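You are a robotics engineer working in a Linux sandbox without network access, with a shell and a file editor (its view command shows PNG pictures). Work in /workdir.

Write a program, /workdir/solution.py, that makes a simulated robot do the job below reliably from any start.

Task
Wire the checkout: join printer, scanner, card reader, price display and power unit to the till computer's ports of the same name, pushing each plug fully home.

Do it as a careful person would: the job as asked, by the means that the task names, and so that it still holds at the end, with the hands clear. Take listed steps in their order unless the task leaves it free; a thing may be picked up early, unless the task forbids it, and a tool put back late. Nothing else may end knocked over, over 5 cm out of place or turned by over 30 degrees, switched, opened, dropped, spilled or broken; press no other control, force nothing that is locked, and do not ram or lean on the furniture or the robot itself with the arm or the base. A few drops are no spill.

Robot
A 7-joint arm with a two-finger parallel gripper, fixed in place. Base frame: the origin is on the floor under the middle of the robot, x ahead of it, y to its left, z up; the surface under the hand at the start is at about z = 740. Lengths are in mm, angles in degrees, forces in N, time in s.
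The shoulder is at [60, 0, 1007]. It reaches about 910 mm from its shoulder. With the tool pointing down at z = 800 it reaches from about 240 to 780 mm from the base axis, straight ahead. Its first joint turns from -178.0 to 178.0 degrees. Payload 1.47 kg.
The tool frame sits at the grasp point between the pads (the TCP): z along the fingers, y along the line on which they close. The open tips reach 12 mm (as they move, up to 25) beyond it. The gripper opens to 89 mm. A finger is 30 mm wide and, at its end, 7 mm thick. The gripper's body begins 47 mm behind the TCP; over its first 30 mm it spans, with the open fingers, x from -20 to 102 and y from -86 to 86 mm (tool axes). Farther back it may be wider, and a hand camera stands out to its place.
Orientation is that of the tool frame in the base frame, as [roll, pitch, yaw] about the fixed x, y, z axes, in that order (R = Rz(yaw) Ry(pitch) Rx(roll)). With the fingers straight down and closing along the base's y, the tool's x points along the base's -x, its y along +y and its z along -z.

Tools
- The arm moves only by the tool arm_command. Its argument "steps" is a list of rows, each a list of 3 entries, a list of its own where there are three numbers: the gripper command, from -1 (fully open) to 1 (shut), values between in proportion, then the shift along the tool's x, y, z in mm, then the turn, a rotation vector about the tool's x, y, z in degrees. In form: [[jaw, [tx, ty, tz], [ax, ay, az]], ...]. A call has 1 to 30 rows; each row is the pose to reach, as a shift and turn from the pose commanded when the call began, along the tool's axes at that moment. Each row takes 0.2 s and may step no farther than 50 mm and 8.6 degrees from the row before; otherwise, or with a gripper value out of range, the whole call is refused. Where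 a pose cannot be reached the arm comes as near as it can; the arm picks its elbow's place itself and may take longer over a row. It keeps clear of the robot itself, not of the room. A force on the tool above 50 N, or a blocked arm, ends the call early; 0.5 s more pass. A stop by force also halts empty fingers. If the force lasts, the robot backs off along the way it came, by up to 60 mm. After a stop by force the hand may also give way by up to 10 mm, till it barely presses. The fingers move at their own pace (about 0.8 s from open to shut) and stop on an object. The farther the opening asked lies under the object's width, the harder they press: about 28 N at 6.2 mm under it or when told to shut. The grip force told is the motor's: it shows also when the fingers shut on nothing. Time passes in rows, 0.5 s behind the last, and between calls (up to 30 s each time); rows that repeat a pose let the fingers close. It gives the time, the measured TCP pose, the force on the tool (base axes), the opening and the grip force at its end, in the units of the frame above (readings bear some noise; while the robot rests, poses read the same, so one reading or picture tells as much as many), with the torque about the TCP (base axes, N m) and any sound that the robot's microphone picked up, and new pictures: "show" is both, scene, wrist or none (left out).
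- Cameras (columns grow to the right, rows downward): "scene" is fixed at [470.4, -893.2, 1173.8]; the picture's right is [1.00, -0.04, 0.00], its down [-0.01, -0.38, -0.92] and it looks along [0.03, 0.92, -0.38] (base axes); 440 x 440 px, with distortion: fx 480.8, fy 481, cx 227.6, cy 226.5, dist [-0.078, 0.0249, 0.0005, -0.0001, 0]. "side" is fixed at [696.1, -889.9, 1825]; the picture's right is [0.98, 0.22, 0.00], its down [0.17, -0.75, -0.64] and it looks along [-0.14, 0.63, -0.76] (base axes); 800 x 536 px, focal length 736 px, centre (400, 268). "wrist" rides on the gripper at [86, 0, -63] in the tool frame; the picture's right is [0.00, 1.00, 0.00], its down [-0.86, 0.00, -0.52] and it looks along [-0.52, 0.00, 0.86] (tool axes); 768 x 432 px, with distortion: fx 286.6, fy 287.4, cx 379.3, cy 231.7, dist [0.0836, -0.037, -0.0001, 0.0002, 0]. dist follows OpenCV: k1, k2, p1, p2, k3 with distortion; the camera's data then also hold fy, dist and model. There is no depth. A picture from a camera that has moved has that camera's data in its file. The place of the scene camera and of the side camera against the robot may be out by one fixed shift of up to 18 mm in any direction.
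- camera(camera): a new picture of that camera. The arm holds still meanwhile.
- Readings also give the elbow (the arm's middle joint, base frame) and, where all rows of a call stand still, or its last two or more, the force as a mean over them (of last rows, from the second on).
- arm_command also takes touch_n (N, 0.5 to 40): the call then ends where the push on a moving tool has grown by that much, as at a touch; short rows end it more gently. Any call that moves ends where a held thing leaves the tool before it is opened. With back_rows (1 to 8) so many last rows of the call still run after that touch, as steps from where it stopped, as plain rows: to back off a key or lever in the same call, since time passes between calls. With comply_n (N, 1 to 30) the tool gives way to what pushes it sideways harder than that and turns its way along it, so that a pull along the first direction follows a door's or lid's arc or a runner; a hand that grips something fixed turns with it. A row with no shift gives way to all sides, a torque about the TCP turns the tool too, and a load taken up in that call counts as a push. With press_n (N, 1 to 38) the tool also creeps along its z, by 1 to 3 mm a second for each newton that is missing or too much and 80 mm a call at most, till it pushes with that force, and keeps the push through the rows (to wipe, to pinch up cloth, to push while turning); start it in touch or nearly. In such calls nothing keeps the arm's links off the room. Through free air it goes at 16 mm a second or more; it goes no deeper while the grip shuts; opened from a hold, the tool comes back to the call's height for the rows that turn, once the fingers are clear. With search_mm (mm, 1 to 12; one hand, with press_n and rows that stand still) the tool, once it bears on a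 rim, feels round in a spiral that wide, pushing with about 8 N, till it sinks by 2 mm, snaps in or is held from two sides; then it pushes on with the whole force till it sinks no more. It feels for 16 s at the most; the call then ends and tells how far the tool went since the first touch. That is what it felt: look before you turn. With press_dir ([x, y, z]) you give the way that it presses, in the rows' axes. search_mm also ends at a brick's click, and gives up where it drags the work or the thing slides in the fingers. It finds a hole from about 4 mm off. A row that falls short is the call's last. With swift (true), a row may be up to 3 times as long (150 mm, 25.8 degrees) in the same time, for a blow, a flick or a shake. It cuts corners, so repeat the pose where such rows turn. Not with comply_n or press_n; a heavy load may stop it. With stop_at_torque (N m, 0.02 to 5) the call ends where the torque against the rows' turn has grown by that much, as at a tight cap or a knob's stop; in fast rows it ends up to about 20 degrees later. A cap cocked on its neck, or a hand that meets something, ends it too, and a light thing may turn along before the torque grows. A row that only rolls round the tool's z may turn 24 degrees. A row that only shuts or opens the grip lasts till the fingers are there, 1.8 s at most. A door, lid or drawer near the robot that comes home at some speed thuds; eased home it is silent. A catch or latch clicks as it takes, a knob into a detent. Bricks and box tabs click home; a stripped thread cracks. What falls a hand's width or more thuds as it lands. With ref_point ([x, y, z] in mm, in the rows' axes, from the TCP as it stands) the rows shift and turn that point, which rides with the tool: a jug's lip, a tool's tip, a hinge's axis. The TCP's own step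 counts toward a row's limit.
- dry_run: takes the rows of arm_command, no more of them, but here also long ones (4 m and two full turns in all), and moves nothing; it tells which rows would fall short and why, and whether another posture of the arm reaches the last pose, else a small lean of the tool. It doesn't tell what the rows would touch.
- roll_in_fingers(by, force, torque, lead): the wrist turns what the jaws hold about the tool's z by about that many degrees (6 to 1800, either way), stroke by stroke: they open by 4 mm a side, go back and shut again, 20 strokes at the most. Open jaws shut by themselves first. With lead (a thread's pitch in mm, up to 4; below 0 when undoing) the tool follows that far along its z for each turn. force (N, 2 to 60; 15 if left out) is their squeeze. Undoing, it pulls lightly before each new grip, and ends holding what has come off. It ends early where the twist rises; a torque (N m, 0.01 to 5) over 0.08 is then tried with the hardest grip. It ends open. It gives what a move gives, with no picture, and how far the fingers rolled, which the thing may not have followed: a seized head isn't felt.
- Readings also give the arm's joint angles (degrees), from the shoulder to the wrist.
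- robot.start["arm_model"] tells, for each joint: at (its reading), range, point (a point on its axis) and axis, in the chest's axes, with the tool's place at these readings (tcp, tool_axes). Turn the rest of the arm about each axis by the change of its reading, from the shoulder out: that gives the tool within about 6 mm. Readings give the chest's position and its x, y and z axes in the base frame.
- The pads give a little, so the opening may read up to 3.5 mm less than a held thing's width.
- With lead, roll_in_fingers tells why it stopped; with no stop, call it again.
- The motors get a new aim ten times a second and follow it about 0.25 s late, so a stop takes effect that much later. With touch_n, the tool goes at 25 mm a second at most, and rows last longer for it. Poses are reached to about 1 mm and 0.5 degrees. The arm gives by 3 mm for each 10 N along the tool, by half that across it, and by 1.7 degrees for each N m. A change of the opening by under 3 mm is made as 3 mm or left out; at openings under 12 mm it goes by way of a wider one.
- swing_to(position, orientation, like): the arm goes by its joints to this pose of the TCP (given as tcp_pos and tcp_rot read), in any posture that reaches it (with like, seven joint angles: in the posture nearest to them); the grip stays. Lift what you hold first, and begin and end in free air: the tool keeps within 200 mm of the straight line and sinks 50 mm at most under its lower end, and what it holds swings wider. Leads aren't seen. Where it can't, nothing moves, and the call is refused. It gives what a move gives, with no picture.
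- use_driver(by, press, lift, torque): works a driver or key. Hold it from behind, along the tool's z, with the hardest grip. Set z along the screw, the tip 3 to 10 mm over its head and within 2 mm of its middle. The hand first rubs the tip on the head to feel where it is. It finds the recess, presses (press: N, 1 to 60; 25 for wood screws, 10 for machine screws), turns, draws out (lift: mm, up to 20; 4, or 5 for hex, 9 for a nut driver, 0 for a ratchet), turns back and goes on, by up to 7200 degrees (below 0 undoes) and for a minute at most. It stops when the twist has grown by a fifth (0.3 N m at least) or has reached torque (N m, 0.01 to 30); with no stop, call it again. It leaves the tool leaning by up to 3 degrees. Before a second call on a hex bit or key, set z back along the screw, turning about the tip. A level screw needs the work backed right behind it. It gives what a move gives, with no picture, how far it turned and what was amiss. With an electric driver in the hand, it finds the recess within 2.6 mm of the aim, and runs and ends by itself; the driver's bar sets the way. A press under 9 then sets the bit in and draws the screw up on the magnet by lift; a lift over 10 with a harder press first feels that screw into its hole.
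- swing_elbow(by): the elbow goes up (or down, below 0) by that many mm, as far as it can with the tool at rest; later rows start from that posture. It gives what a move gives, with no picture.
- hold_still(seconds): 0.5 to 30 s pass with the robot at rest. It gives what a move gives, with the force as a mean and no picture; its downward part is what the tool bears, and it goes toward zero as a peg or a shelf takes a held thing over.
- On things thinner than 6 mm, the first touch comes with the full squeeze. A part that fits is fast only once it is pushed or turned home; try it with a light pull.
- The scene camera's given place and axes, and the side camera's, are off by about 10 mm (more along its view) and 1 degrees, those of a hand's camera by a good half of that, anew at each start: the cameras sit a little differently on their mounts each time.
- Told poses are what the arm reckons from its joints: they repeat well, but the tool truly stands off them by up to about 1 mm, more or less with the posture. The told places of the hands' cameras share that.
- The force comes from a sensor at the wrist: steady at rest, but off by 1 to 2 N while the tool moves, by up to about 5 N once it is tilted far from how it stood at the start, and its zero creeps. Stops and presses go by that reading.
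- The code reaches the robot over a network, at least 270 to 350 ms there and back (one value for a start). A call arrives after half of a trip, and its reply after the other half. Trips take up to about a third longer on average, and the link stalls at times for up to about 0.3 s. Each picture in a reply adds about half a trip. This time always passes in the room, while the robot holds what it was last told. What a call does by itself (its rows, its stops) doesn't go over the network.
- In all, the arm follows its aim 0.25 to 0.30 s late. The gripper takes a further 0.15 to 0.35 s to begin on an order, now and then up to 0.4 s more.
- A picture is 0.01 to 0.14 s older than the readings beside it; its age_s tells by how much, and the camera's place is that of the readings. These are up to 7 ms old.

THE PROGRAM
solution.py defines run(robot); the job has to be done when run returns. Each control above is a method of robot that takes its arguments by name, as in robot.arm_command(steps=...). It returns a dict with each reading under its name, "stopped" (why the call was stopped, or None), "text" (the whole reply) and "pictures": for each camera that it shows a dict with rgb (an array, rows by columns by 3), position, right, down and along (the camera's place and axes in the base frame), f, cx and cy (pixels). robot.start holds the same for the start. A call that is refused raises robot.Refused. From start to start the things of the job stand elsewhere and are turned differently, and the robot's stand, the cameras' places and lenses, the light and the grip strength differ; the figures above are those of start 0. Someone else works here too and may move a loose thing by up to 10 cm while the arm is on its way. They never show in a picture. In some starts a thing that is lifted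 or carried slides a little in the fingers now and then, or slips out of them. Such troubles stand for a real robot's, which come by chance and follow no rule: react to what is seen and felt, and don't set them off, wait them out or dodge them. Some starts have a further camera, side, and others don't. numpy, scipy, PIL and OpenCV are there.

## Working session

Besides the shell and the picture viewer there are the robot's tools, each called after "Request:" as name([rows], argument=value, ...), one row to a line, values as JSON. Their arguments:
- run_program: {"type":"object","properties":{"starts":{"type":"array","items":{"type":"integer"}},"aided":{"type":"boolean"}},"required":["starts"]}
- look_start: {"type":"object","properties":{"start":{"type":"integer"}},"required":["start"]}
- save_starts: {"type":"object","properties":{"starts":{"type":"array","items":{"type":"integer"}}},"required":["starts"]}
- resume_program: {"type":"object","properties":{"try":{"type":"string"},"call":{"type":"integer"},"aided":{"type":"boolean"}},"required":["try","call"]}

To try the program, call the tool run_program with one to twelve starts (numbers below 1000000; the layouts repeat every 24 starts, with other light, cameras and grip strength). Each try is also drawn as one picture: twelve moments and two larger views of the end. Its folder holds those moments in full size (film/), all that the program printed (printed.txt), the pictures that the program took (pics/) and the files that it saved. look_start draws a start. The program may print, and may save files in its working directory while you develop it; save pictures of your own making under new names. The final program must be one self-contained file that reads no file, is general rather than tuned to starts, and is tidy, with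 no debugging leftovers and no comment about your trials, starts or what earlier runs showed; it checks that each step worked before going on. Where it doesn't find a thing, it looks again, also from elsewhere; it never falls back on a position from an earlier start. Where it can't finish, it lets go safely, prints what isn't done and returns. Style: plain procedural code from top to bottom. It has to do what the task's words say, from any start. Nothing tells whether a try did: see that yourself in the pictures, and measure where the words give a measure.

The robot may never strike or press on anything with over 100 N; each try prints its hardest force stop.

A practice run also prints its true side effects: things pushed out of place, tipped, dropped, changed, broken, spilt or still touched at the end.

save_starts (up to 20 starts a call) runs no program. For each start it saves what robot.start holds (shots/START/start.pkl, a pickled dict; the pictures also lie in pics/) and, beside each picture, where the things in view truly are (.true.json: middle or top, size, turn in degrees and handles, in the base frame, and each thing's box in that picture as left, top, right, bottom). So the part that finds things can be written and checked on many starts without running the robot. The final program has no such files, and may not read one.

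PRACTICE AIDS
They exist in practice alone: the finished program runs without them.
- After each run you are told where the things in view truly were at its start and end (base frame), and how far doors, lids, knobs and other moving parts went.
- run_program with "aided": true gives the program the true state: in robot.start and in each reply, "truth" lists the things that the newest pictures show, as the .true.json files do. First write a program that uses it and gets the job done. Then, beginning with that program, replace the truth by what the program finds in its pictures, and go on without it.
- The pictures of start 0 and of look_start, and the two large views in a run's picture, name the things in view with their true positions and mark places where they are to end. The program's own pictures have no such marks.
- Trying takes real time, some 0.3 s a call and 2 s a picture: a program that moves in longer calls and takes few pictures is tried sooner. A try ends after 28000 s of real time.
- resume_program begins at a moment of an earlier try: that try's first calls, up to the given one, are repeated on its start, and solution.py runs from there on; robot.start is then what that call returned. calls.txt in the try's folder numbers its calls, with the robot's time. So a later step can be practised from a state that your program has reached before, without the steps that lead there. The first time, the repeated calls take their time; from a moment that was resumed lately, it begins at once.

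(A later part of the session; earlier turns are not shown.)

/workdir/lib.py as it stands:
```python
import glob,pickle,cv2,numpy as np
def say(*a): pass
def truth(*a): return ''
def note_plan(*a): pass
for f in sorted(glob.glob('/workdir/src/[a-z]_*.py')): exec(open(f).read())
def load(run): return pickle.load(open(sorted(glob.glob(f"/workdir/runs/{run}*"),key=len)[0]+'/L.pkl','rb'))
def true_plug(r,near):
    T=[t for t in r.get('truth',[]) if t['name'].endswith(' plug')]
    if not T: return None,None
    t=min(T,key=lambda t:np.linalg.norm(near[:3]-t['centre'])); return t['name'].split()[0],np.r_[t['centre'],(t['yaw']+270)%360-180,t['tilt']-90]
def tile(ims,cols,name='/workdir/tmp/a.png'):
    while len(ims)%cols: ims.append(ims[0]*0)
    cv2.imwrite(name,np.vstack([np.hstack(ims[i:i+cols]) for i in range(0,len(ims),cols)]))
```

```bash
cd /workdir && python3 maps.py 0.38 3 019_start1:2,3,4,7,9,12,15,16,17,18,20,22 2>/dev/null; awk "/== step 14 /,/== step 15 /" runs/019_start7/log.txt | grep -e plan -e hover -e hold -e fits -e ' in '; grep '^tug y' runs/019_start1/log.txt; python3 - <<'E'
from lib import *
L,W,S,M=load('019_start7')
for i in range(268,277): r=L[i][2]; print(i+1,r.get('tcp_pos'),r.get('tcp_rot'),r.get('joint angles'))
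E
```

```text
plan white [431.8 -327.3 746.5 -107.8] -273.96 True (30, 0, -1)
  hover [429.5 -328.1 749 -109.4 -22.8 1.1] 0.79 1.3778164
  fits [21.5 16.3 19.6 9.5 19.5 22.5 -14.8]
  hold [-0.5 0 27.1] 52.74 [0.4 -0.6 31.2] 25.63 [671.2 -240.9 800.3 27] [662 -240 797 -1 24]
  in [6.7 -1.9 0.8] [0.5, 0.3, 0.1]
  #321 [616.8, -274.4, 778.7] F [0.6, 0.1, 0.8] w 18.90 stopped in row 2: the force on the tool changed by as much as was asked; the commanded pose now lies on the row's line, as far along as the tool got
tug yellow [586.4 -9.6] [557.4 61.8 765.1] [-65.1 54.6]
tug yellow [590.9 -4] [576.3 72.2 765.1] [-65.1 54.6]
tug yellow [592.7 -4] [518 -4.3 765.1] [-65.1 54.6]
tug yellow [572.1 -45.1] [509.4 -5.6 765.1] [-65.1 54.6]
269 [434.2, -314.8, 772.3] [180.0, 29.9, 70.5] [-89.4, 45.3, 65.7, 123.7, -83.8, 69.6, -44.6]
270 [434.1, -314.9, 772.3] [180.0, 29.9, 70.5] [-89.4, 45.3, 65.7, 123.8, -83.9, 69.6, -44.7]
271 [646.6, -240.3, 819.6] [-180.0, 52.6, 179.9] [-80.6, 58.0, 54.0, 103.0, -139.7, 1.1, -99.0]
272 [672.0, -272.8, 798.9] [-179.9, 25.6, 179.9] [-22.1, 70.2, -28.4, 38.5, -133.3, -56.8, -47.7]
273 [671.3, -273.5, 800.8] [-180.0, 25.6, 179.9] [-22.1, 69.8, -28.3, 38.9, -133.3, -56.8, -47.9]
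274 [672.7, -273.7, 799.6] [-179.9, 25.6, -179.6] [-22.6, 71.4, -28.7, 35.9, -133.1, -57.9, -47.4]
275 [678.1, -271.5, 798.8] [-180.0, 25.7, -179.8] [-22.9, 77.4, -37.8, 25.8, -125.0, -62.7, -44.2]
276 [679.6, -270.7, 798.4] [-180.0, 26.0, -179.9] [-23.5, 79.9, -43.3, 21.3, -119.8, -64.6, -42.9]
277 [679.7, -270.8, 798.4] [180.0, 25.9, -179.9] [-22.3, 78.3, -43.0, 25.3, -119.7, -63.6, -44.8]
```

View /workdir/tmp/a.png

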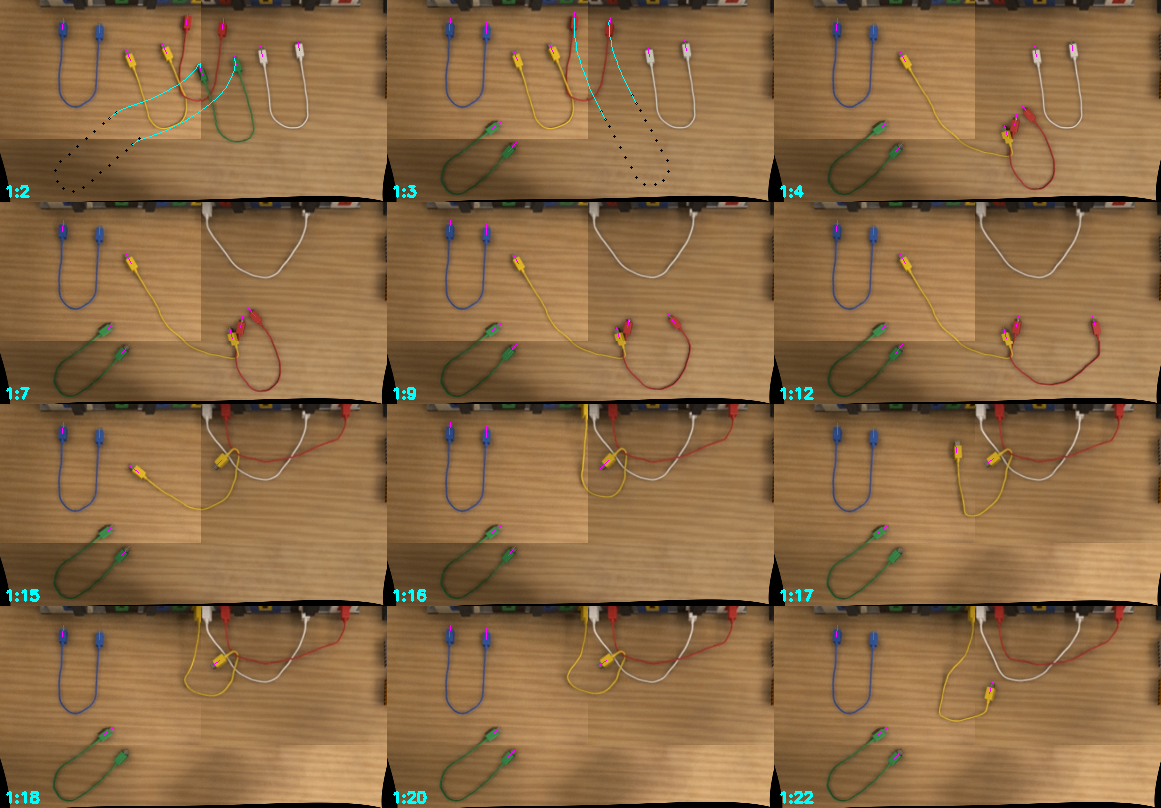

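```bash
cd /workdir && ls && wc -l src/*.py && cat build.sh && cat src/a_base.py
```

```text
__pycache__
build.sh
dev.py
devlog.py
exp.py
ik0.py
last.sh
lib.py
lib0.py
maps.py
mont.py
pics
runs
scn.py
shots
solution.py
src
src_017
src_018
src_019
start0
sub.py
sum.sh
t_all.py
t_col.py
t_cords.py
t_err.py
t_find.py
t_fing.py
t_fit.py
t_gap.py
t_hold.py
t_ins.py
t_lay.py
t_map.py
t_over.py
t_pics.py
t_plan.py
t_ports.py
t_push.py
t_sh.py
t_share.py
t_surv.py
t_tall.py
t_unw.py
t_zoom.py
t_zoom2.py
tmp
   71 src/a_base.py
   61 src/b_ports.py
  148 src/c_plugs.py
  194 src/d_motion.py
   91 src/e_survey.py
  159 src/f_table.py
  197 src/g_hand.py
  149 src/h_cords.py
  252 src/i_job.py
 1322 total
#!/bin/bash
cd /workdir
rm -f resume.json
[ -n "$1" ] && echo "{\"run\":\"$1\",\"call\":$2}" > resume.json
( cat src/a_base.py; echo; echo "import sys; sys.path.insert(0,'/workdir')"; echo "from devlog import *"; cat src/[b-z]_*.py ) > solution.py
python3 -m py_compile solution.py
from itertools import combinations

import cv2
import numpy as np
from scipy.optimize import least_squares
from scipy.spatial import cKDTree
from scipy.spatial.transform import Rotation

TABLE_Z = 740.0
TABLE_EDGE_X = 205.0
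PORT_Z = 771.0
PATCH = np.array([16.0, 12.0])
HOLE = {"blue": (6.7, 2.7), "green": (6.7, 2.7), "yellow": (6.6, 4.6), "white": (7.8, 2.9), "red": (3.2, 3.2)}


def turn(axis, degrees):
    return Rotation.from_euler(axis, degrees, degrees=True).as_matrix()


def direction(yaw):
    return np.stack([np.cos(np.radians(yaw)), np.sin(np.radians(yaw))], -1)


def yaw_of(way):
    return np.degrees(np.arctan2(way[..., 1], way[..., 0]))


def nearest_turn(yaw, reference):
    """The same direction as yaw, within half a turn of reference."""
    return reference + (yaw - reference + 180) % 360 - 180


def hand_axes(yaw, lean):
    """Tool axes for a hand that heads along yaw, with its wrist leaned back by lean."""
    return turn("z", yaw) @ turn("y", -lean) @ np.diag([-1.0, 1.0, -1.0])


def tool_pose(reply):
    return np.array(reply["tcp_pos"], float), turn("xyz", reply["tcp_rot"])


def camera_pose(picture, mount):
    axes = np.array([picture["right"], picture["down"], picture["along"]], float).T
    place = np.array(picture["position"], float) + axes @ mount[:3]
    return place, axes @ cv2.Rodrigues(np.radians(mount[3:]))[0]


def to_pixels(picture, local):
    """Pixels of points that are given in the camera's axes."""
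    depth = np.maximum(local[..., 2], 1e-3)
    x, y = local[..., 0] / depth, local[..., 1] / depth
    k1, k2, p1, p2 = picture.get("dist", np.zeros(5))[:4]
    r2 = np.minimum(x * x + y * y, 2.6)
    gain = 1 + k1 * r2 + k2 * r2 * r2
    u = x * gain + 2 * p1 * x * y + p2 * (r2 + 2 * x * x)
    v = y * gain + p1 * (r2 + 2 * y * y) + 2 * p2 * x * y
    return np.stack([picture["f"] * u + picture["cx"], picture.get("fy", picture["f"]) * v + picture["cy"]], -1)


def project(picture, mount, points):
    place, axes = camera_pose(picture, mount)
    return to_pixels(picture, (points - place) @ axes)


def sample(image, pixels, outside=0.0):
    pixels = np.clip(pixels, -1e4, 1e4).astype(np.float32)
    return cv2.remap(image, pixels[..., 0], pixels[..., 1], cv2.INTER_LINEAR, borderValue=(outside,) * 4)


def plane_points(middle, right, down, columns, rows):
    return middle + columns[None, :, None] * np.array(right) + rows[:, None, None] * np.array(down)
```

```bash
cd /workdir && cat src/b_ports.py src/c_plugs.py
```

```text
def colour_name(rgb):
    hue, saturation, _ = cv2.cvtColor(np.float32([[rgb]]), cv2.COLOR_RGB2HSV)[0, 0]
    if 180 < hue < 280 and saturation > 0.25:
        return "blue"
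    if saturation < 0.5 and not (70 < hue < 180 and saturation > 0.3):
        return "white"
    return "red" if hue < 24 or hue > 280 else "yellow" if hue < 65 else "green"


def ports_in_plane(picture, mount, x):
    """Coloured patches with a dark hole on the upright plane at x, as (score, y, colour)."""
    ys, zs = np.arange(-650.0, 650.0), np.arange(-16.0, 17.0)
    points = plane_points(np.array([x, 0, PORT_Z]), [0, 1, 0], [0, 0, -1], ys, zs)
    strip = sample(picture["rgb"].astype(np.float32), project(picture, mount, points), np.nan)

    def mean(y0, y1, z0, z1):
        line = strip[16 + z0:17 + z1].mean(0)
        return np.mean([np.roll(line, -shift, 0) for shift in range(y0, y1 + 1)], 0)

    inner = [mean(-13, -10, -8, 8), mean(10, 13, -8, 8), mean(-11, 11, -10, -7), mean(-11, 11, 7, 10)]
    outer = [mean(-22, -19, -8, 8), mean(19, 22, -8, 8), mean(-11, 11, -16, -14), mean(-11, 11, 14, 16)]
    patch, hole = np.mean(inner, 0), mean(-1, 1, -1, 1)
    steps = [np.linalg.norm(a - b, axis=1) for a, b in zip(inner, outer)]
    uneven = np.mean([np.linalg.norm(a - patch, axis=1) for a in inner], 0)
    score = np.min(steps + [patch.max(1) - hole.max(1)], 0) - uneven
    score = np.nan_to_num(score / (np.linalg.norm(patch, axis=1) + 20))
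    peaks = np.flatnonzero((score > 0.05) & (score == cv2.dilate(score[None], np.ones((1, 41)))[0]))
    return [(score[i], ys[i], colour_name(patch[i])) for i in peaks]


def find_port_row(picture, mount):
    """The plane in which the picture shows most ports, and those ports."""
    planes = [(x, ports_in_plane(picture, mount, x)) for x in np.arange(620.0, 820.0, 2.0)]
    return max(planes, key=lambda plane: sum(port[0] for port in plane[1]))


def port_pixel(picture, mount, colour, place, reach):
    """Pixel of the middle of the port that lies within reach of place, or None."""
    step = 0.25
    ys, zs = np.arange(-26, 26.1, step), np.arange(-22, 22.1, step)
    place = np.array(place, float)
    image = picture["rgb"].astype(np.float32)
    for span in (reach, 1.5):
        crop = sample(image, project(picture, mount, plane_points(place, [0, 1, 0], [0, 0, 1], ys, zs)), np.nan)
        shifts = np.arange(-span, span + 0.01, 0.05)
        for axis, (along, across, lines) in enumerate(((ys, zs, crop), (zs, ys, crop.transpose(1, 0, 2)))):
            edges = []
            for half in (PATCH, HOLE[colour]):
                line = lines[np.abs(across) <= 0.75 * half[1 - axis]].mean(0)
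                slope = np.linalg.norm(np.gradient(cv2.GaussianBlur(line, (1, 0), 0, sigmaY=2), axis=0), axis=1)
                edges += [np.interp(shifts + side * half[axis], along, slope) for side in (-1, 1)]
            edges = np.array(edges)
            if np.isnan(edges).any():
                return None
            best = np.argmax(np.sqrt(edges).sum(0))
            if span < reach and (edges[:, best].min() < 0.35 or abs(shifts[best]) > 1.2):
                return None
            place[1 + axis] += shifts[best]
    return project(picture, mount, place)


BODY = np.array([15.8, 9.5, 6.4])
ROUNDING = 1.5
LYING_Z = TABLE_Z + 6.5
TINT = {"blue": (-0.74, 0.98), "green": (-1.1, -0.23), "yellow": (-0.04, -1.2), "white": (-0.2, 0.34),
        "red": (0.96, 0.21)}


def log_colour(rgb):
    level = np.log(rgb + 4.0)
    return np.stack([level[..., 0] - level[..., 1], level[..., 2] - level[..., 1], level.mean(-1)], -1)


def table_colour(picture):
    return np.median(log_colour(picture["rgb"][20:220:2, 200:570:2].astype(np.float32)).reshape(-1, 3), 0)


def toward(colours, start, tint):
    """How far colours lie from start toward tint, as a part of the way, and how far beside that way."""
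    way = np.subtract(tint, start)
    red, blue = colours[..., 0] - start[0], colours[..., 1] - start[1]
    return (red * way[0] + blue * way[1]) / (way @ way), np.abs(red * way[1] - blue * way[0]) / (way @ way)


def lead_share(picture, table, colour):
    """How much each pixel looks like the lead of this colour, from 0 to 1."""
    colours = log_colour(cv2.GaussianBlur(picture["rgb"].astype(np.float32), (0, 0), 0.6)) - table
    along, aside = toward(colours, (0, 0), TINT[colour])
    if colour == "white":
        share = np.clip(2.2 * along - 0.3, 0, 1) * np.clip(2 - along / 1.1, 0, 1) * np.clip(2 - aside / 0.2, 0, 1)
        level = colours[..., 2].astype(np.float32)
        share *= np.clip((level + 0.6) / 0.3, 0, 1) * np.clip((level - cv2.blur(level, (61, 61))) / 0.15, 0, 1)
        brightest = cv2.dilate(np.where(share > 0.5, level, np.float32(-9)), np.ones((25, 25)))
        return (share * np.clip((level - brightest + 0.75) / 0.3, 0, 1)).astype(np.float32)
    least = 0.45 if colour == "blue" else 0.25
    plain = np.clip((along - least) / 0.35, 0, 1) * np.clip(2 - aside / (0.25 * np.abs(along) + 0.02), 0, 1)
    along, aside = toward(colours, TINT["white"], TINT[colour])
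    least = 0.25 if colour in ("red", "green") else 0.42
    glossy = np.clip((along - least) / 0.15, 0, 1) * np.clip(2 - aside / (0.15 * np.abs(along) + 0.01), 0, 1)
    return np.maximum(plain, glossy).astype(np.float32)


def plug_axes(pose):
    """A plug's pose is x, y, z, yaw, rise of the nose and roll."""
    return turn("ZYX", [pose[3], -pose[4], pose[5]])


def plug_outline(picture, mount, pose):
    """Points on the outline of a plug's body and their outward directions, in the plug's axes."""
    axes = plug_axes(pose)
    eye = (camera_pose(picture, mount)[0] - pose[:3]) @ axes
    core = BODY - ROUNDING
    points, normals = [], []
    for run in range(3):
        a, b = (run + 1) % 3, (run + 2) % 3
        for side_a in (-1, 1):
            for side_b in (-1, 1):
                if (side_a * eye[a] > core[a]) == (side_b * eye[b] > core[b]):
                    continue
                edge = np.zeros((9 if run < 2 else 5, 3))
                edge[:, run] = np.linspace(-0.88, 0.88, len(edge)) * core[run]
                edge[:, a], edge[:, b] = side_a * core[a], side_b * core[b]
                normal = np.cross(np.eye(3)[run], edge - eye)
                normal /= np.linalg.norm(normal, axis=1, keepdims=True)
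                normal *= np.sign(normal[:, [a]] * side_a + normal[:, [b]] * side_b)
                points.append(edge + ROUNDING * normal)
                normals.append(normal)
    points, normals = np.vstack(points), np.vstack(normals)
    rays = (points - eye) / np.linalg.norm(points - eye, axis=1, keepdims=True)
    clear = np.ones(len(points), bool)
    for back, radius in ((17, 5.0), (21, 4.5), (26, 4.0), (31, 3.0), (36, 3.0)):
        clear &= np.linalg.norm(np.cross(rays, np.array([-back, 0, 0]) - eye), axis=1) > radius
    return points[clear], normals[clear]


def outline_marks(picture, mount, share, pose, reach):
    """Where the picture shows the plug's outline, searched within reach pixels of the expected one."""
    points, normals = plug_outline(picture, mount, pose)
    axes = plug_axes(pose)
    pixels = project(picture, mount, pose[:3] + points @ axes.T)
    outward = project(picture, mount, pose[:3] + (points + 0.1 * normals) @ axes.T) - pixels
    outward /= np.linalg.norm(outward, axis=1, keepdims=True)
    steps = np.arange(-reach - 3, reach + 3.1, 0.25)
    probes = pixels[:, None] + steps[None, :, None] * outward[:, None]
    inside = cv2.blur(sample(share, probes), (7, 1))
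    drop = inside[:, :-16] - inside[:, 16:]
    colours = cv2.GaussianBlur(sample(picture["rgb"].astype(np.float32), probes), (0, 1), 2.5)
    slope = np.linalg.norm(np.gradient(colours, axis=1), axis=2)[:, 8:-8]
    steps = steps[8:-8]
    merit = np.maximum(drop, 0) * slope * (1 - 0.4 * (steps / (reach + 1)) ** 2)
    best = np.clip(np.argmax(merit, 1), 1, len(steps) - 2)
    found = drop[np.arange(len(best)), best] > 0.3
    marks = pixels + steps[best, None] * outward
    return points[found], outward[found], marks[found], len(points)


def fit_plug(views, mount, guess, spread, reaches):
    """Refines a plug's pose on (picture, share) views; also gives the part of its outline that was seen."""
    pose = np.array(guess, float)
    for reach in reaches:
        marks = [outline_marks(picture, mount, share, pose, reach) for picture, share in views]

        def misses(trial):
            axes = plug_axes(trial)
            return np.concatenate([((project(picture, mount, trial[:3] + points @ axes.T) - seen) * outward).sum(1)
                                   for (picture, _), (points, outward, seen, _) in zip(views, marks)])

        def cost(trial):
            miss = misses(trial)
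            scale = 0.3 + 0.15 * reach
            return np.r_[np.sign(miss) * scale * np.sqrt(np.log1p((miss / scale) ** 2)), (trial - guess) / spread]

        pose = least_squares(cost, pose, max_nfev=12).x
    return pose, np.sum(np.abs(misses(pose)) < 1.0) / sum(mark[3] for mark in marks)


def plug_likeness(picture, mount, share, pose):
    """How well the colour fills a plug's body and its strain relief at this pose, and ends there."""
    axes = plug_axes(pose)
    body = np.array([[x, y, 6.0] for x in (-12, -6, 0, 6, 12) for y in (-6.5, 0, 6.5)])
    relief = np.array([[x, 0, 1.0] for x in (-20, -23, -26, -29, -32)])
    points, normals = plug_outline(picture, mount, pose)
    inside, behind, around = (sample(share, project(picture, mount, pose[:3] + part @ axes.T)[None]).mean()
                              for part in (body, relief, points + 3.0 * normals))
    return inside + 0.4 * behind - around


def plugs_on_table(picture, mount, share, low, high):
    """Plugs of one colour that lie between the corners low and high, as (quality, pose), best first."""
    xs, ys = np.arange(low[0], high[0]), np.arange(low[1], high[1])
    pixels = project(picture, mount, plane_points(np.array([0, 0, TABLE_Z + 9]), [0, 1, 0], [1, 0, 0], ys, xs))
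    disc = cv2.getStructuringElement(cv2.MORPH_ELLIPSE, (19, 19)).astype(np.float32)
    filled = cv2.GaussianBlur(cv2.filter2D(sample(share, pixels), -1, disc / disc.sum()), (0, 0), 4)
    filled[cv2.blur(sample(share, pixels), (51, 51)) > 0.6] = 0
    peaks = np.argwhere((filled > 0.45) & (filled == cv2.dilate(filled, np.ones((17, 17)))))
    plugs = []
    for row, column in sorted(peaks, key=lambda peak: -filled[tuple(peak)])[:10]:
        guesses = [np.array([xs[row] + np.cos(yaw) * ahead, ys[column] + np.sin(yaw) * ahead, LYING_Z, np.degrees(yaw), 0, 0])
                   for yaw in np.radians(np.arange(-180, 180, 12)) for ahead in (0, 4) if xs[row] - 32 * np.cos(yaw) < high[0] + 5]
        guess = max(guesses, key=lambda pose: plug_likeness(picture, mount, share, pose))
        pose, seen = fit_plug([(picture, share)], mount, guess, np.array([6, 6, 0.3, 12, 1, 1]), (5, 3, 2))
        likeness = plug_likeness(picture, mount, share, pose)
        if seen > 0.4 and likeness > 0.65:
            plugs.append((seen + likeness, pose))
    plugs.sort(key=lambda plug: -plug[0])
    return [plug for i, plug in enumerate(plugs)
            if all(np.linalg.norm(plug[1][:2] - better[1][:2]) > 18 for better in plugs[:i])]
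```

```bash
cd /workdir && cat src/d_motion.py src/e_survey.py
```

```text
OPEN_MM = 89.0
READY_MM = 32.0
FINGER_TIP = 24.8
FINGER_HALF = 15.0
SAFE_Z = 850.0
FREE_BESIDE = 230.0
HAND = np.array([(x, side * y, z) for side in (-1, 1) for x, y, z in (
    (-15, 25, 25), (15, 25, 25), (-15, 30, 8), (-15, 38, -15), (-16, 54, -42), (16, 54, -42), (-22, 62, -77),
    (22, 62, -77), (-42, 30, -120), (105, 22, -60))])
WRIST = np.array([(x, side * y, z) for side in (-1, 1) for x, y, z in ((-80, 35, -120), (-60, 60, -340), (60, 60, -340))])
ELBOW_ASIDE = np.array([60.0, 72.0, -77.0, 97.0, 82.0, 63.0, 140.0])


def arm_pose(start, angles):
    """Tool place, tool axes and Jacobian at these joint angles."""
    model, chest = start["arm_model"], np.array(start["chest position"])
    rotation, shift, axes, points = np.eye(3), chest, [], []
    for axis, point, change in zip(np.array(model["axis"]), np.array(model["point"]), angles - model["at"]):
        axes.append(rotation @ axis)
        points.append(rotation @ point + shift)
        joint = cv2.Rodrigues(axis * np.radians(change))[0]
        shift = shift + rotation @ (point - joint @ point)
        rotation = rotation @ joint
    place = rotation @ model["tcp"] + shift
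    jacobian = np.vstack([np.cross(axes, place - np.array(points)).T, 300 * np.transpose(axes)])
    return place, rotation @ np.transpose(model["tool_axes"]), jacobian


def joint_angles(start, pose, side):
    """Joint angles for a tool pose with the elbow to the left (side 1) or right (-1), or None."""
    angles = ELBOW_ASIDE * [side, 1, side, 1, side, 1, side]
    angles[0] += yaw_of(pose[0])
    low, high = (np.array(start["arm_model"]["range"]) + [7, -7]).T
    low[3], low[5], high[1], high[3] = 42, 15, 100, 170
    for _ in range(80):
        place, axes, jacobian = arm_pose(start, angles)
        error = np.r_[pose[0] - place, 300 * Rotation.from_matrix(pose[1] @ axes.T).as_rotvec()]
        if np.linalg.norm(error) < 0.5:
            return angles
        error *= min(1, 40 / np.linalg.norm(error))
        for _ in range(2):
            change = np.degrees(jacobian.T @ np.linalg.solve(jacobian @ jacobian.T + 100 * np.eye(6), error))
            jacobian = jacobian * ~((angles + change < low) | (angles + change > high))
        angles = np.clip(angles + change, low, high)
    return None


def heading(axes, side):
    """The hand's yaw, counted round the way that the wrist can turn with the elbow on this side."""
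    return nearest_turn(yaw_of(-axes[:, 0]), 90 * side)


def side_for(work, poses, yaws=()):
    """The elbow side from which all these poses are reached with least strain on the wrist, or None."""
    def strain(side):
        turns = [side * (heading(axes, side) - yaw_of(place)) for place, axes in poses]
        return max(0, -min(turns), max(turns) - 200) - 8 * (side == work["side"])

    for side in sorted((1, -1), key=strain):
        if (all(-65 < side * yaw < 245 for yaw in yaws)
                and all(joint_angles(work["robot"].start, pose, side) is not None for pose in poses)):
            return side
    return None


def room_ahead(work, pose):
    """How far the hand stays from the fronts of the devices."""
    return work["face_x"] - pose[0][0] - (HAND @ pose[1][0]).max()


def room_aside(work, pose):
    """How far hand and wrist stay within the free stretch beside the last device."""
    return work["ports"][-1]["place"][1] + FREE_BESIDE - pose[0][1] - (np.vstack([HAND, WRIST]) @ pose[1][1]).max()


def note_reply(work, reply):
    work["reply"] = reply
    work["heard"] += str(reply.get("heard") or "")
    return reply


def move(work, poses, opening=None, pace=45.0, pause=0, **options):
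    """Goes through the poses in straight lines, at most pace mm a row; gives the last reply."""
    if opening is not None:
        work["opening"] = opening
    jaw = 1 - 2 * work["opening"] / OPEN_MM
    path = [work["aim"]]
    for place, axes in poses:
        from_place, from_axes = path[-1]
        twist = Rotation.from_matrix(from_axes.T @ axes).as_rotvec()
        count = int(max(1, np.ceil(np.linalg.norm(place - from_place) / pace - 1e-6),
                        np.ceil(np.degrees(np.linalg.norm(twist)) / 6)))
        path += [(from_place + (place - from_place) * part, from_axes @ cv2.Rodrigues(twist * part)[0])
                 for part in np.arange(1, count + 1) / count]
    path = path[1:] + path[-1:] * pause
    show = options.pop("show", None)
    while path:
        rows, path = path[:30], path[30:]
        place, axes = work["aim"]
        steps = [[jaw, (axes.T @ (p - place)).tolist(), Rotation.from_matrix(axes.T @ a).as_rotvec(degrees=True).tolist()]
                 for p, a in rows]
        shown = {"show": show} if show and not path else {}
        reply = note_reply(work, work["robot"].arm_command(steps=steps, **options, **shown))
        work["aim"] = rows[-1]
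        if reply["stopped"] or "press_n" in options or not is_at(work, work["aim"], 20.0, 6.0):
            work["aim"] = tool_pose(reply)
            break
        if not path and np.linalg.norm(reply["contact_force"]) < 2 and not is_at(work, work["aim"], 2.0, 1.0):
            work["aim"] = tool_pose(reply)
    return reply


def settle(work, pose):
    """Takes out what the arm missed of a pose in free air."""
    for _ in range(2):
        if not is_at(work, pose, 0.7, 0.6):
            work["aim"] = tool_pose(work["reply"])
            move(work, [pose], pace=10)


def shifted(pose, x=0.0, y=0.0, z=0.0):
    return pose[0] + [x, y, z], pose[1]


def is_at(work, pose, millimetres=6.0, degrees=3.0):
    place, axes = tool_pose(work["reply"])
    return (np.linalg.norm(place - pose[0]) < millimetres
            and Rotation.from_matrix(axes.T @ pose[1]).magnitude() < np.radians(degrees))


def raised(pose, height):
    return shifted(pose, z=max(0.0, height - pose[0][2]))


def swing(work, pose, side):
    """Goes by the joints to a pose high above the table, with the elbow on this side; tells whether it got there."""
    place, axes = work["aim"]
    if place[2] < 940 or place[0] > 520:
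        clear = np.array([np.clip(place[0], 380, 500), place[1], max(place[2], 960)])
        move(work, [raised(work["aim"], SAFE_Z), (clear, axes)], READY_MM)
    angles = joint_angles(work["robot"].start, pose, side)
    if angles is None or work["aim"][0][2] < SAFE_Z + 30:
        return False
    orientation = Rotation.from_matrix(pose[1]).as_euler("xyz", degrees=True)
    try:
        reply = work["robot"].swing_to(position=pose[0].tolist(), orientation=orientation.tolist(), like=angles.tolist())
    except work["robot"].Refused:
        say('  swing refused')
        return False
    note_reply(work, reply)
    work["aim"], work["side"] = pose if is_at(work, pose, 2.0, 1.0) else tool_pose(reply), side
    return is_at(work, pose)


def change_side(work, side, toward):
    y = np.clip(toward, -250, 250)
    return swing(work, (np.array([450, y, 980.0]), hand_axes(np.degrees(np.arctan2(y, 450)) + 20 * side, 5)), side)


def travel(work, pose, side=None, **options):
    """Takes the empty hand to a pose by way of free air; tells whether it got there."""
    side = side or side_for(work, [pose])
    for again in (False, True):
        if side is None or (again or side != work["side"]) and not change_side(work, side, pose[0][1]):
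            return False
        height = min(SAFE_Z, max(work["aim"][0][2], pose[0][2]) + 0.2 * np.linalg.norm((work["aim"][0] - pose[0])[:2]))
        corners = [raised(work["aim"], height), raised(pose, height), pose]
        yaws = [heading(axes, side) for _, axes in corners[:2]]
        if np.ptp(yaws) > 120:
            corners.insert(1, ((corners[0][0] + corners[1][0]) / 2, hand_axes(np.mean(yaws), 5)))
        move(work, [corner for corner, before in zip(corners, [work["aim"]] + corners)
                    if corner is pose or np.linalg.norm(corner[0] - before[0]) > 1], READY_MM, **options)
        if is_at(work, pose):
            return True
    return False


def view_pose(work, target, yaw, lean, distance, clearance=25.0):
    """Tool pose from which the hand camera looks at target, with the hand clear of the devices."""
    axes = hand_axes(yaw, lean)
    sight = axes @ turn("y", -33) @ [0, 0, 1]
    place = target - distance * sight - axes @ work["camera_in_hand"]
    while room_ahead(work, (place, axes)) < clearance:
        place = place - 5 * axes @ turn("y", -45) @ [0, 0, 1] * [1, 1, 0] - [2, 0, 0]
    return place, axes


def look_from(work, pose, side=None):
    """The hand camera's picture from this pose, or None if the arm doesn't get there."""
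    if travel(work, pose, side, show="wrist"):
        return work["reply"]["pictures"]["wrist"]
    return None


def behind_fingers(pixel):
    return pixel[1] > 255 and abs(pixel[0] - 380) < 95 + 0.5 * (pixel[1] - 255)


def adjust(sightings, mount, places):
    """Fits the hand camera's seat and the ports' places to (picture, port number, pixel) sightings."""
    by_picture = {}
    for picture, number, pixel in sightings:
        by_picture.setdefault(id(picture), (picture, [], []))[1].append(number)
        by_picture[id(picture)][2].append(pixel)

    def cost(unknown):
        seat, ports = unknown[:6], unknown[6:].reshape(-1, 3)
        misses = [(project(picture, seat, ports[numbers]) - pixels).ravel() for picture, numbers, pixels in by_picture.values()]
        level = (ports - [ports[:, 0].mean(), 0, PORT_Z])[:, [0, 2]].ravel()
        return np.concatenate(misses + [level, seat / 30, (ports - places).ravel() / 100])

    result = least_squares(cost, np.r_[mount, places.ravel()], loss="soft_l1", f_scale=0.5)
    return result.x[:6], result.x[6:].reshape(-1, 3), np.median(np.abs(result.fun[:2 * len(sightings)]))


def port_pictures(work, aside):
    """Pictures of the row of devices from many directions, with the ports that each shows."""
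    seen = []
    for side in (work["side"], -work["side"]):
        wide = np.array([540, -side * (170 + aside), 900.0]), hand_axes(0, 20)
        picture = look_from(work, wide, side)
        x, ports = find_port_row(picture, work["mount"]) if picture else (None, [])
        if len(ports) < 3:
            continue
        work["face_x"] = x
        seen.append((picture, x, ports))
        outer = -side * max(-side * y for _, y, _ in ports)
        inner = -side * (110 + aside)
        for y, yaw, lean, distance in ((outer + side * 70, -15, 25, 190), (outer, 15, 10, 220), (inner, -10, 0, 240),
                                       (inner, 50, 0, 240), (inner, 50, 28, 200), (inner, -10, 30, 190), (side * 30, 12, 20, 190)):
            pose = view_pose(work, np.array([x, y, PORT_Z + 25]), side * yaw, lean, distance, 40)
            picture = None if joint_angles(work["robot"].start, pose, side) is None else look_from(work, pose, side)
            if picture:
                seen.append((picture, *find_port_row(picture, work["mount"])))
    return seen


def find_ports(work):
    """Finds the two ports of each colour and how the hand camera sits; tells whether that worked."""
    seen = []
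    for aside in (0, 90, -70):
        seen += port_pictures(work, aside)
        colours, places, sightings = [], [], []
        for colour in HOLE:
            spots = [(picture, np.array([x, y, PORT_Z])) for picture, x, ports in seen for _, y, name in ports
                     if name == colour and abs(x - work["face_x"]) < 40]
            for _ in range(2):
                groups = [[spot for spot in spots if abs(spot[1][1] - other[1][1]) < 30] for other in spots]
                group = max(groups, key=len, default=[])
                if len(group) >= 2:
                    middle = np.median([place for _, place in group], 0)
                    sightings += [(picture, len(places), project(picture, work["mount"], place)) for picture, place in group]
                    colours.append(colour)
                    places.append(middle)
                    spots = [spot for spot in spots if abs(spot[1][1] - middle[1]) > 70]
        if len(places) < 2 * len(HOLE):
            continue
        mount, places, error = adjust(sightings, work["mount"], np.array(places))
        for reach in (4, 2.5):
            sightings = []
            for picture, _, _ in seen:
                eye = camera_pose(picture, mount)[0]
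                for number, (colour, place) in enumerate(zip(colours, places)):
                    if np.linalg.norm(place - eye) < 380 and not behind_fingers(project(picture, mount, place)):
                        pixel = port_pixel(picture, mount, colour, place, reach)
                        sightings += [] if pixel is None else [(picture, number, pixel)]
            mount, places, error = adjust(sightings, mount, places)
        if error < 0.6 and len({number for _, number, _ in sightings}) == len(places):
            work["mount"], work["face_x"] = mount, places[:, 0].min()
            work["ports"] = [{"colour": colours[i], "place": places[i], "done": False, "gap": None}
                             for i in np.argsort(places[:, 1])]
            return True
    return False


def begin(robot):
    place, axes = tool_pose(robot.start)
    work = {"robot": robot, "reply": robot.start, "aim": (place, axes), "opening": READY_MM, "heard": "",
            "side": 1 if robot.start["joint angles"][6] > 0 else -1,
            "mount": np.zeros(6), "face_x": np.inf, "ports": [],
            "camera_in_hand": axes.T @ (robot.start["pictures"]["wrist"]["position"] - place)}
    change_side(work, work["side"], place[1])
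    return work
```

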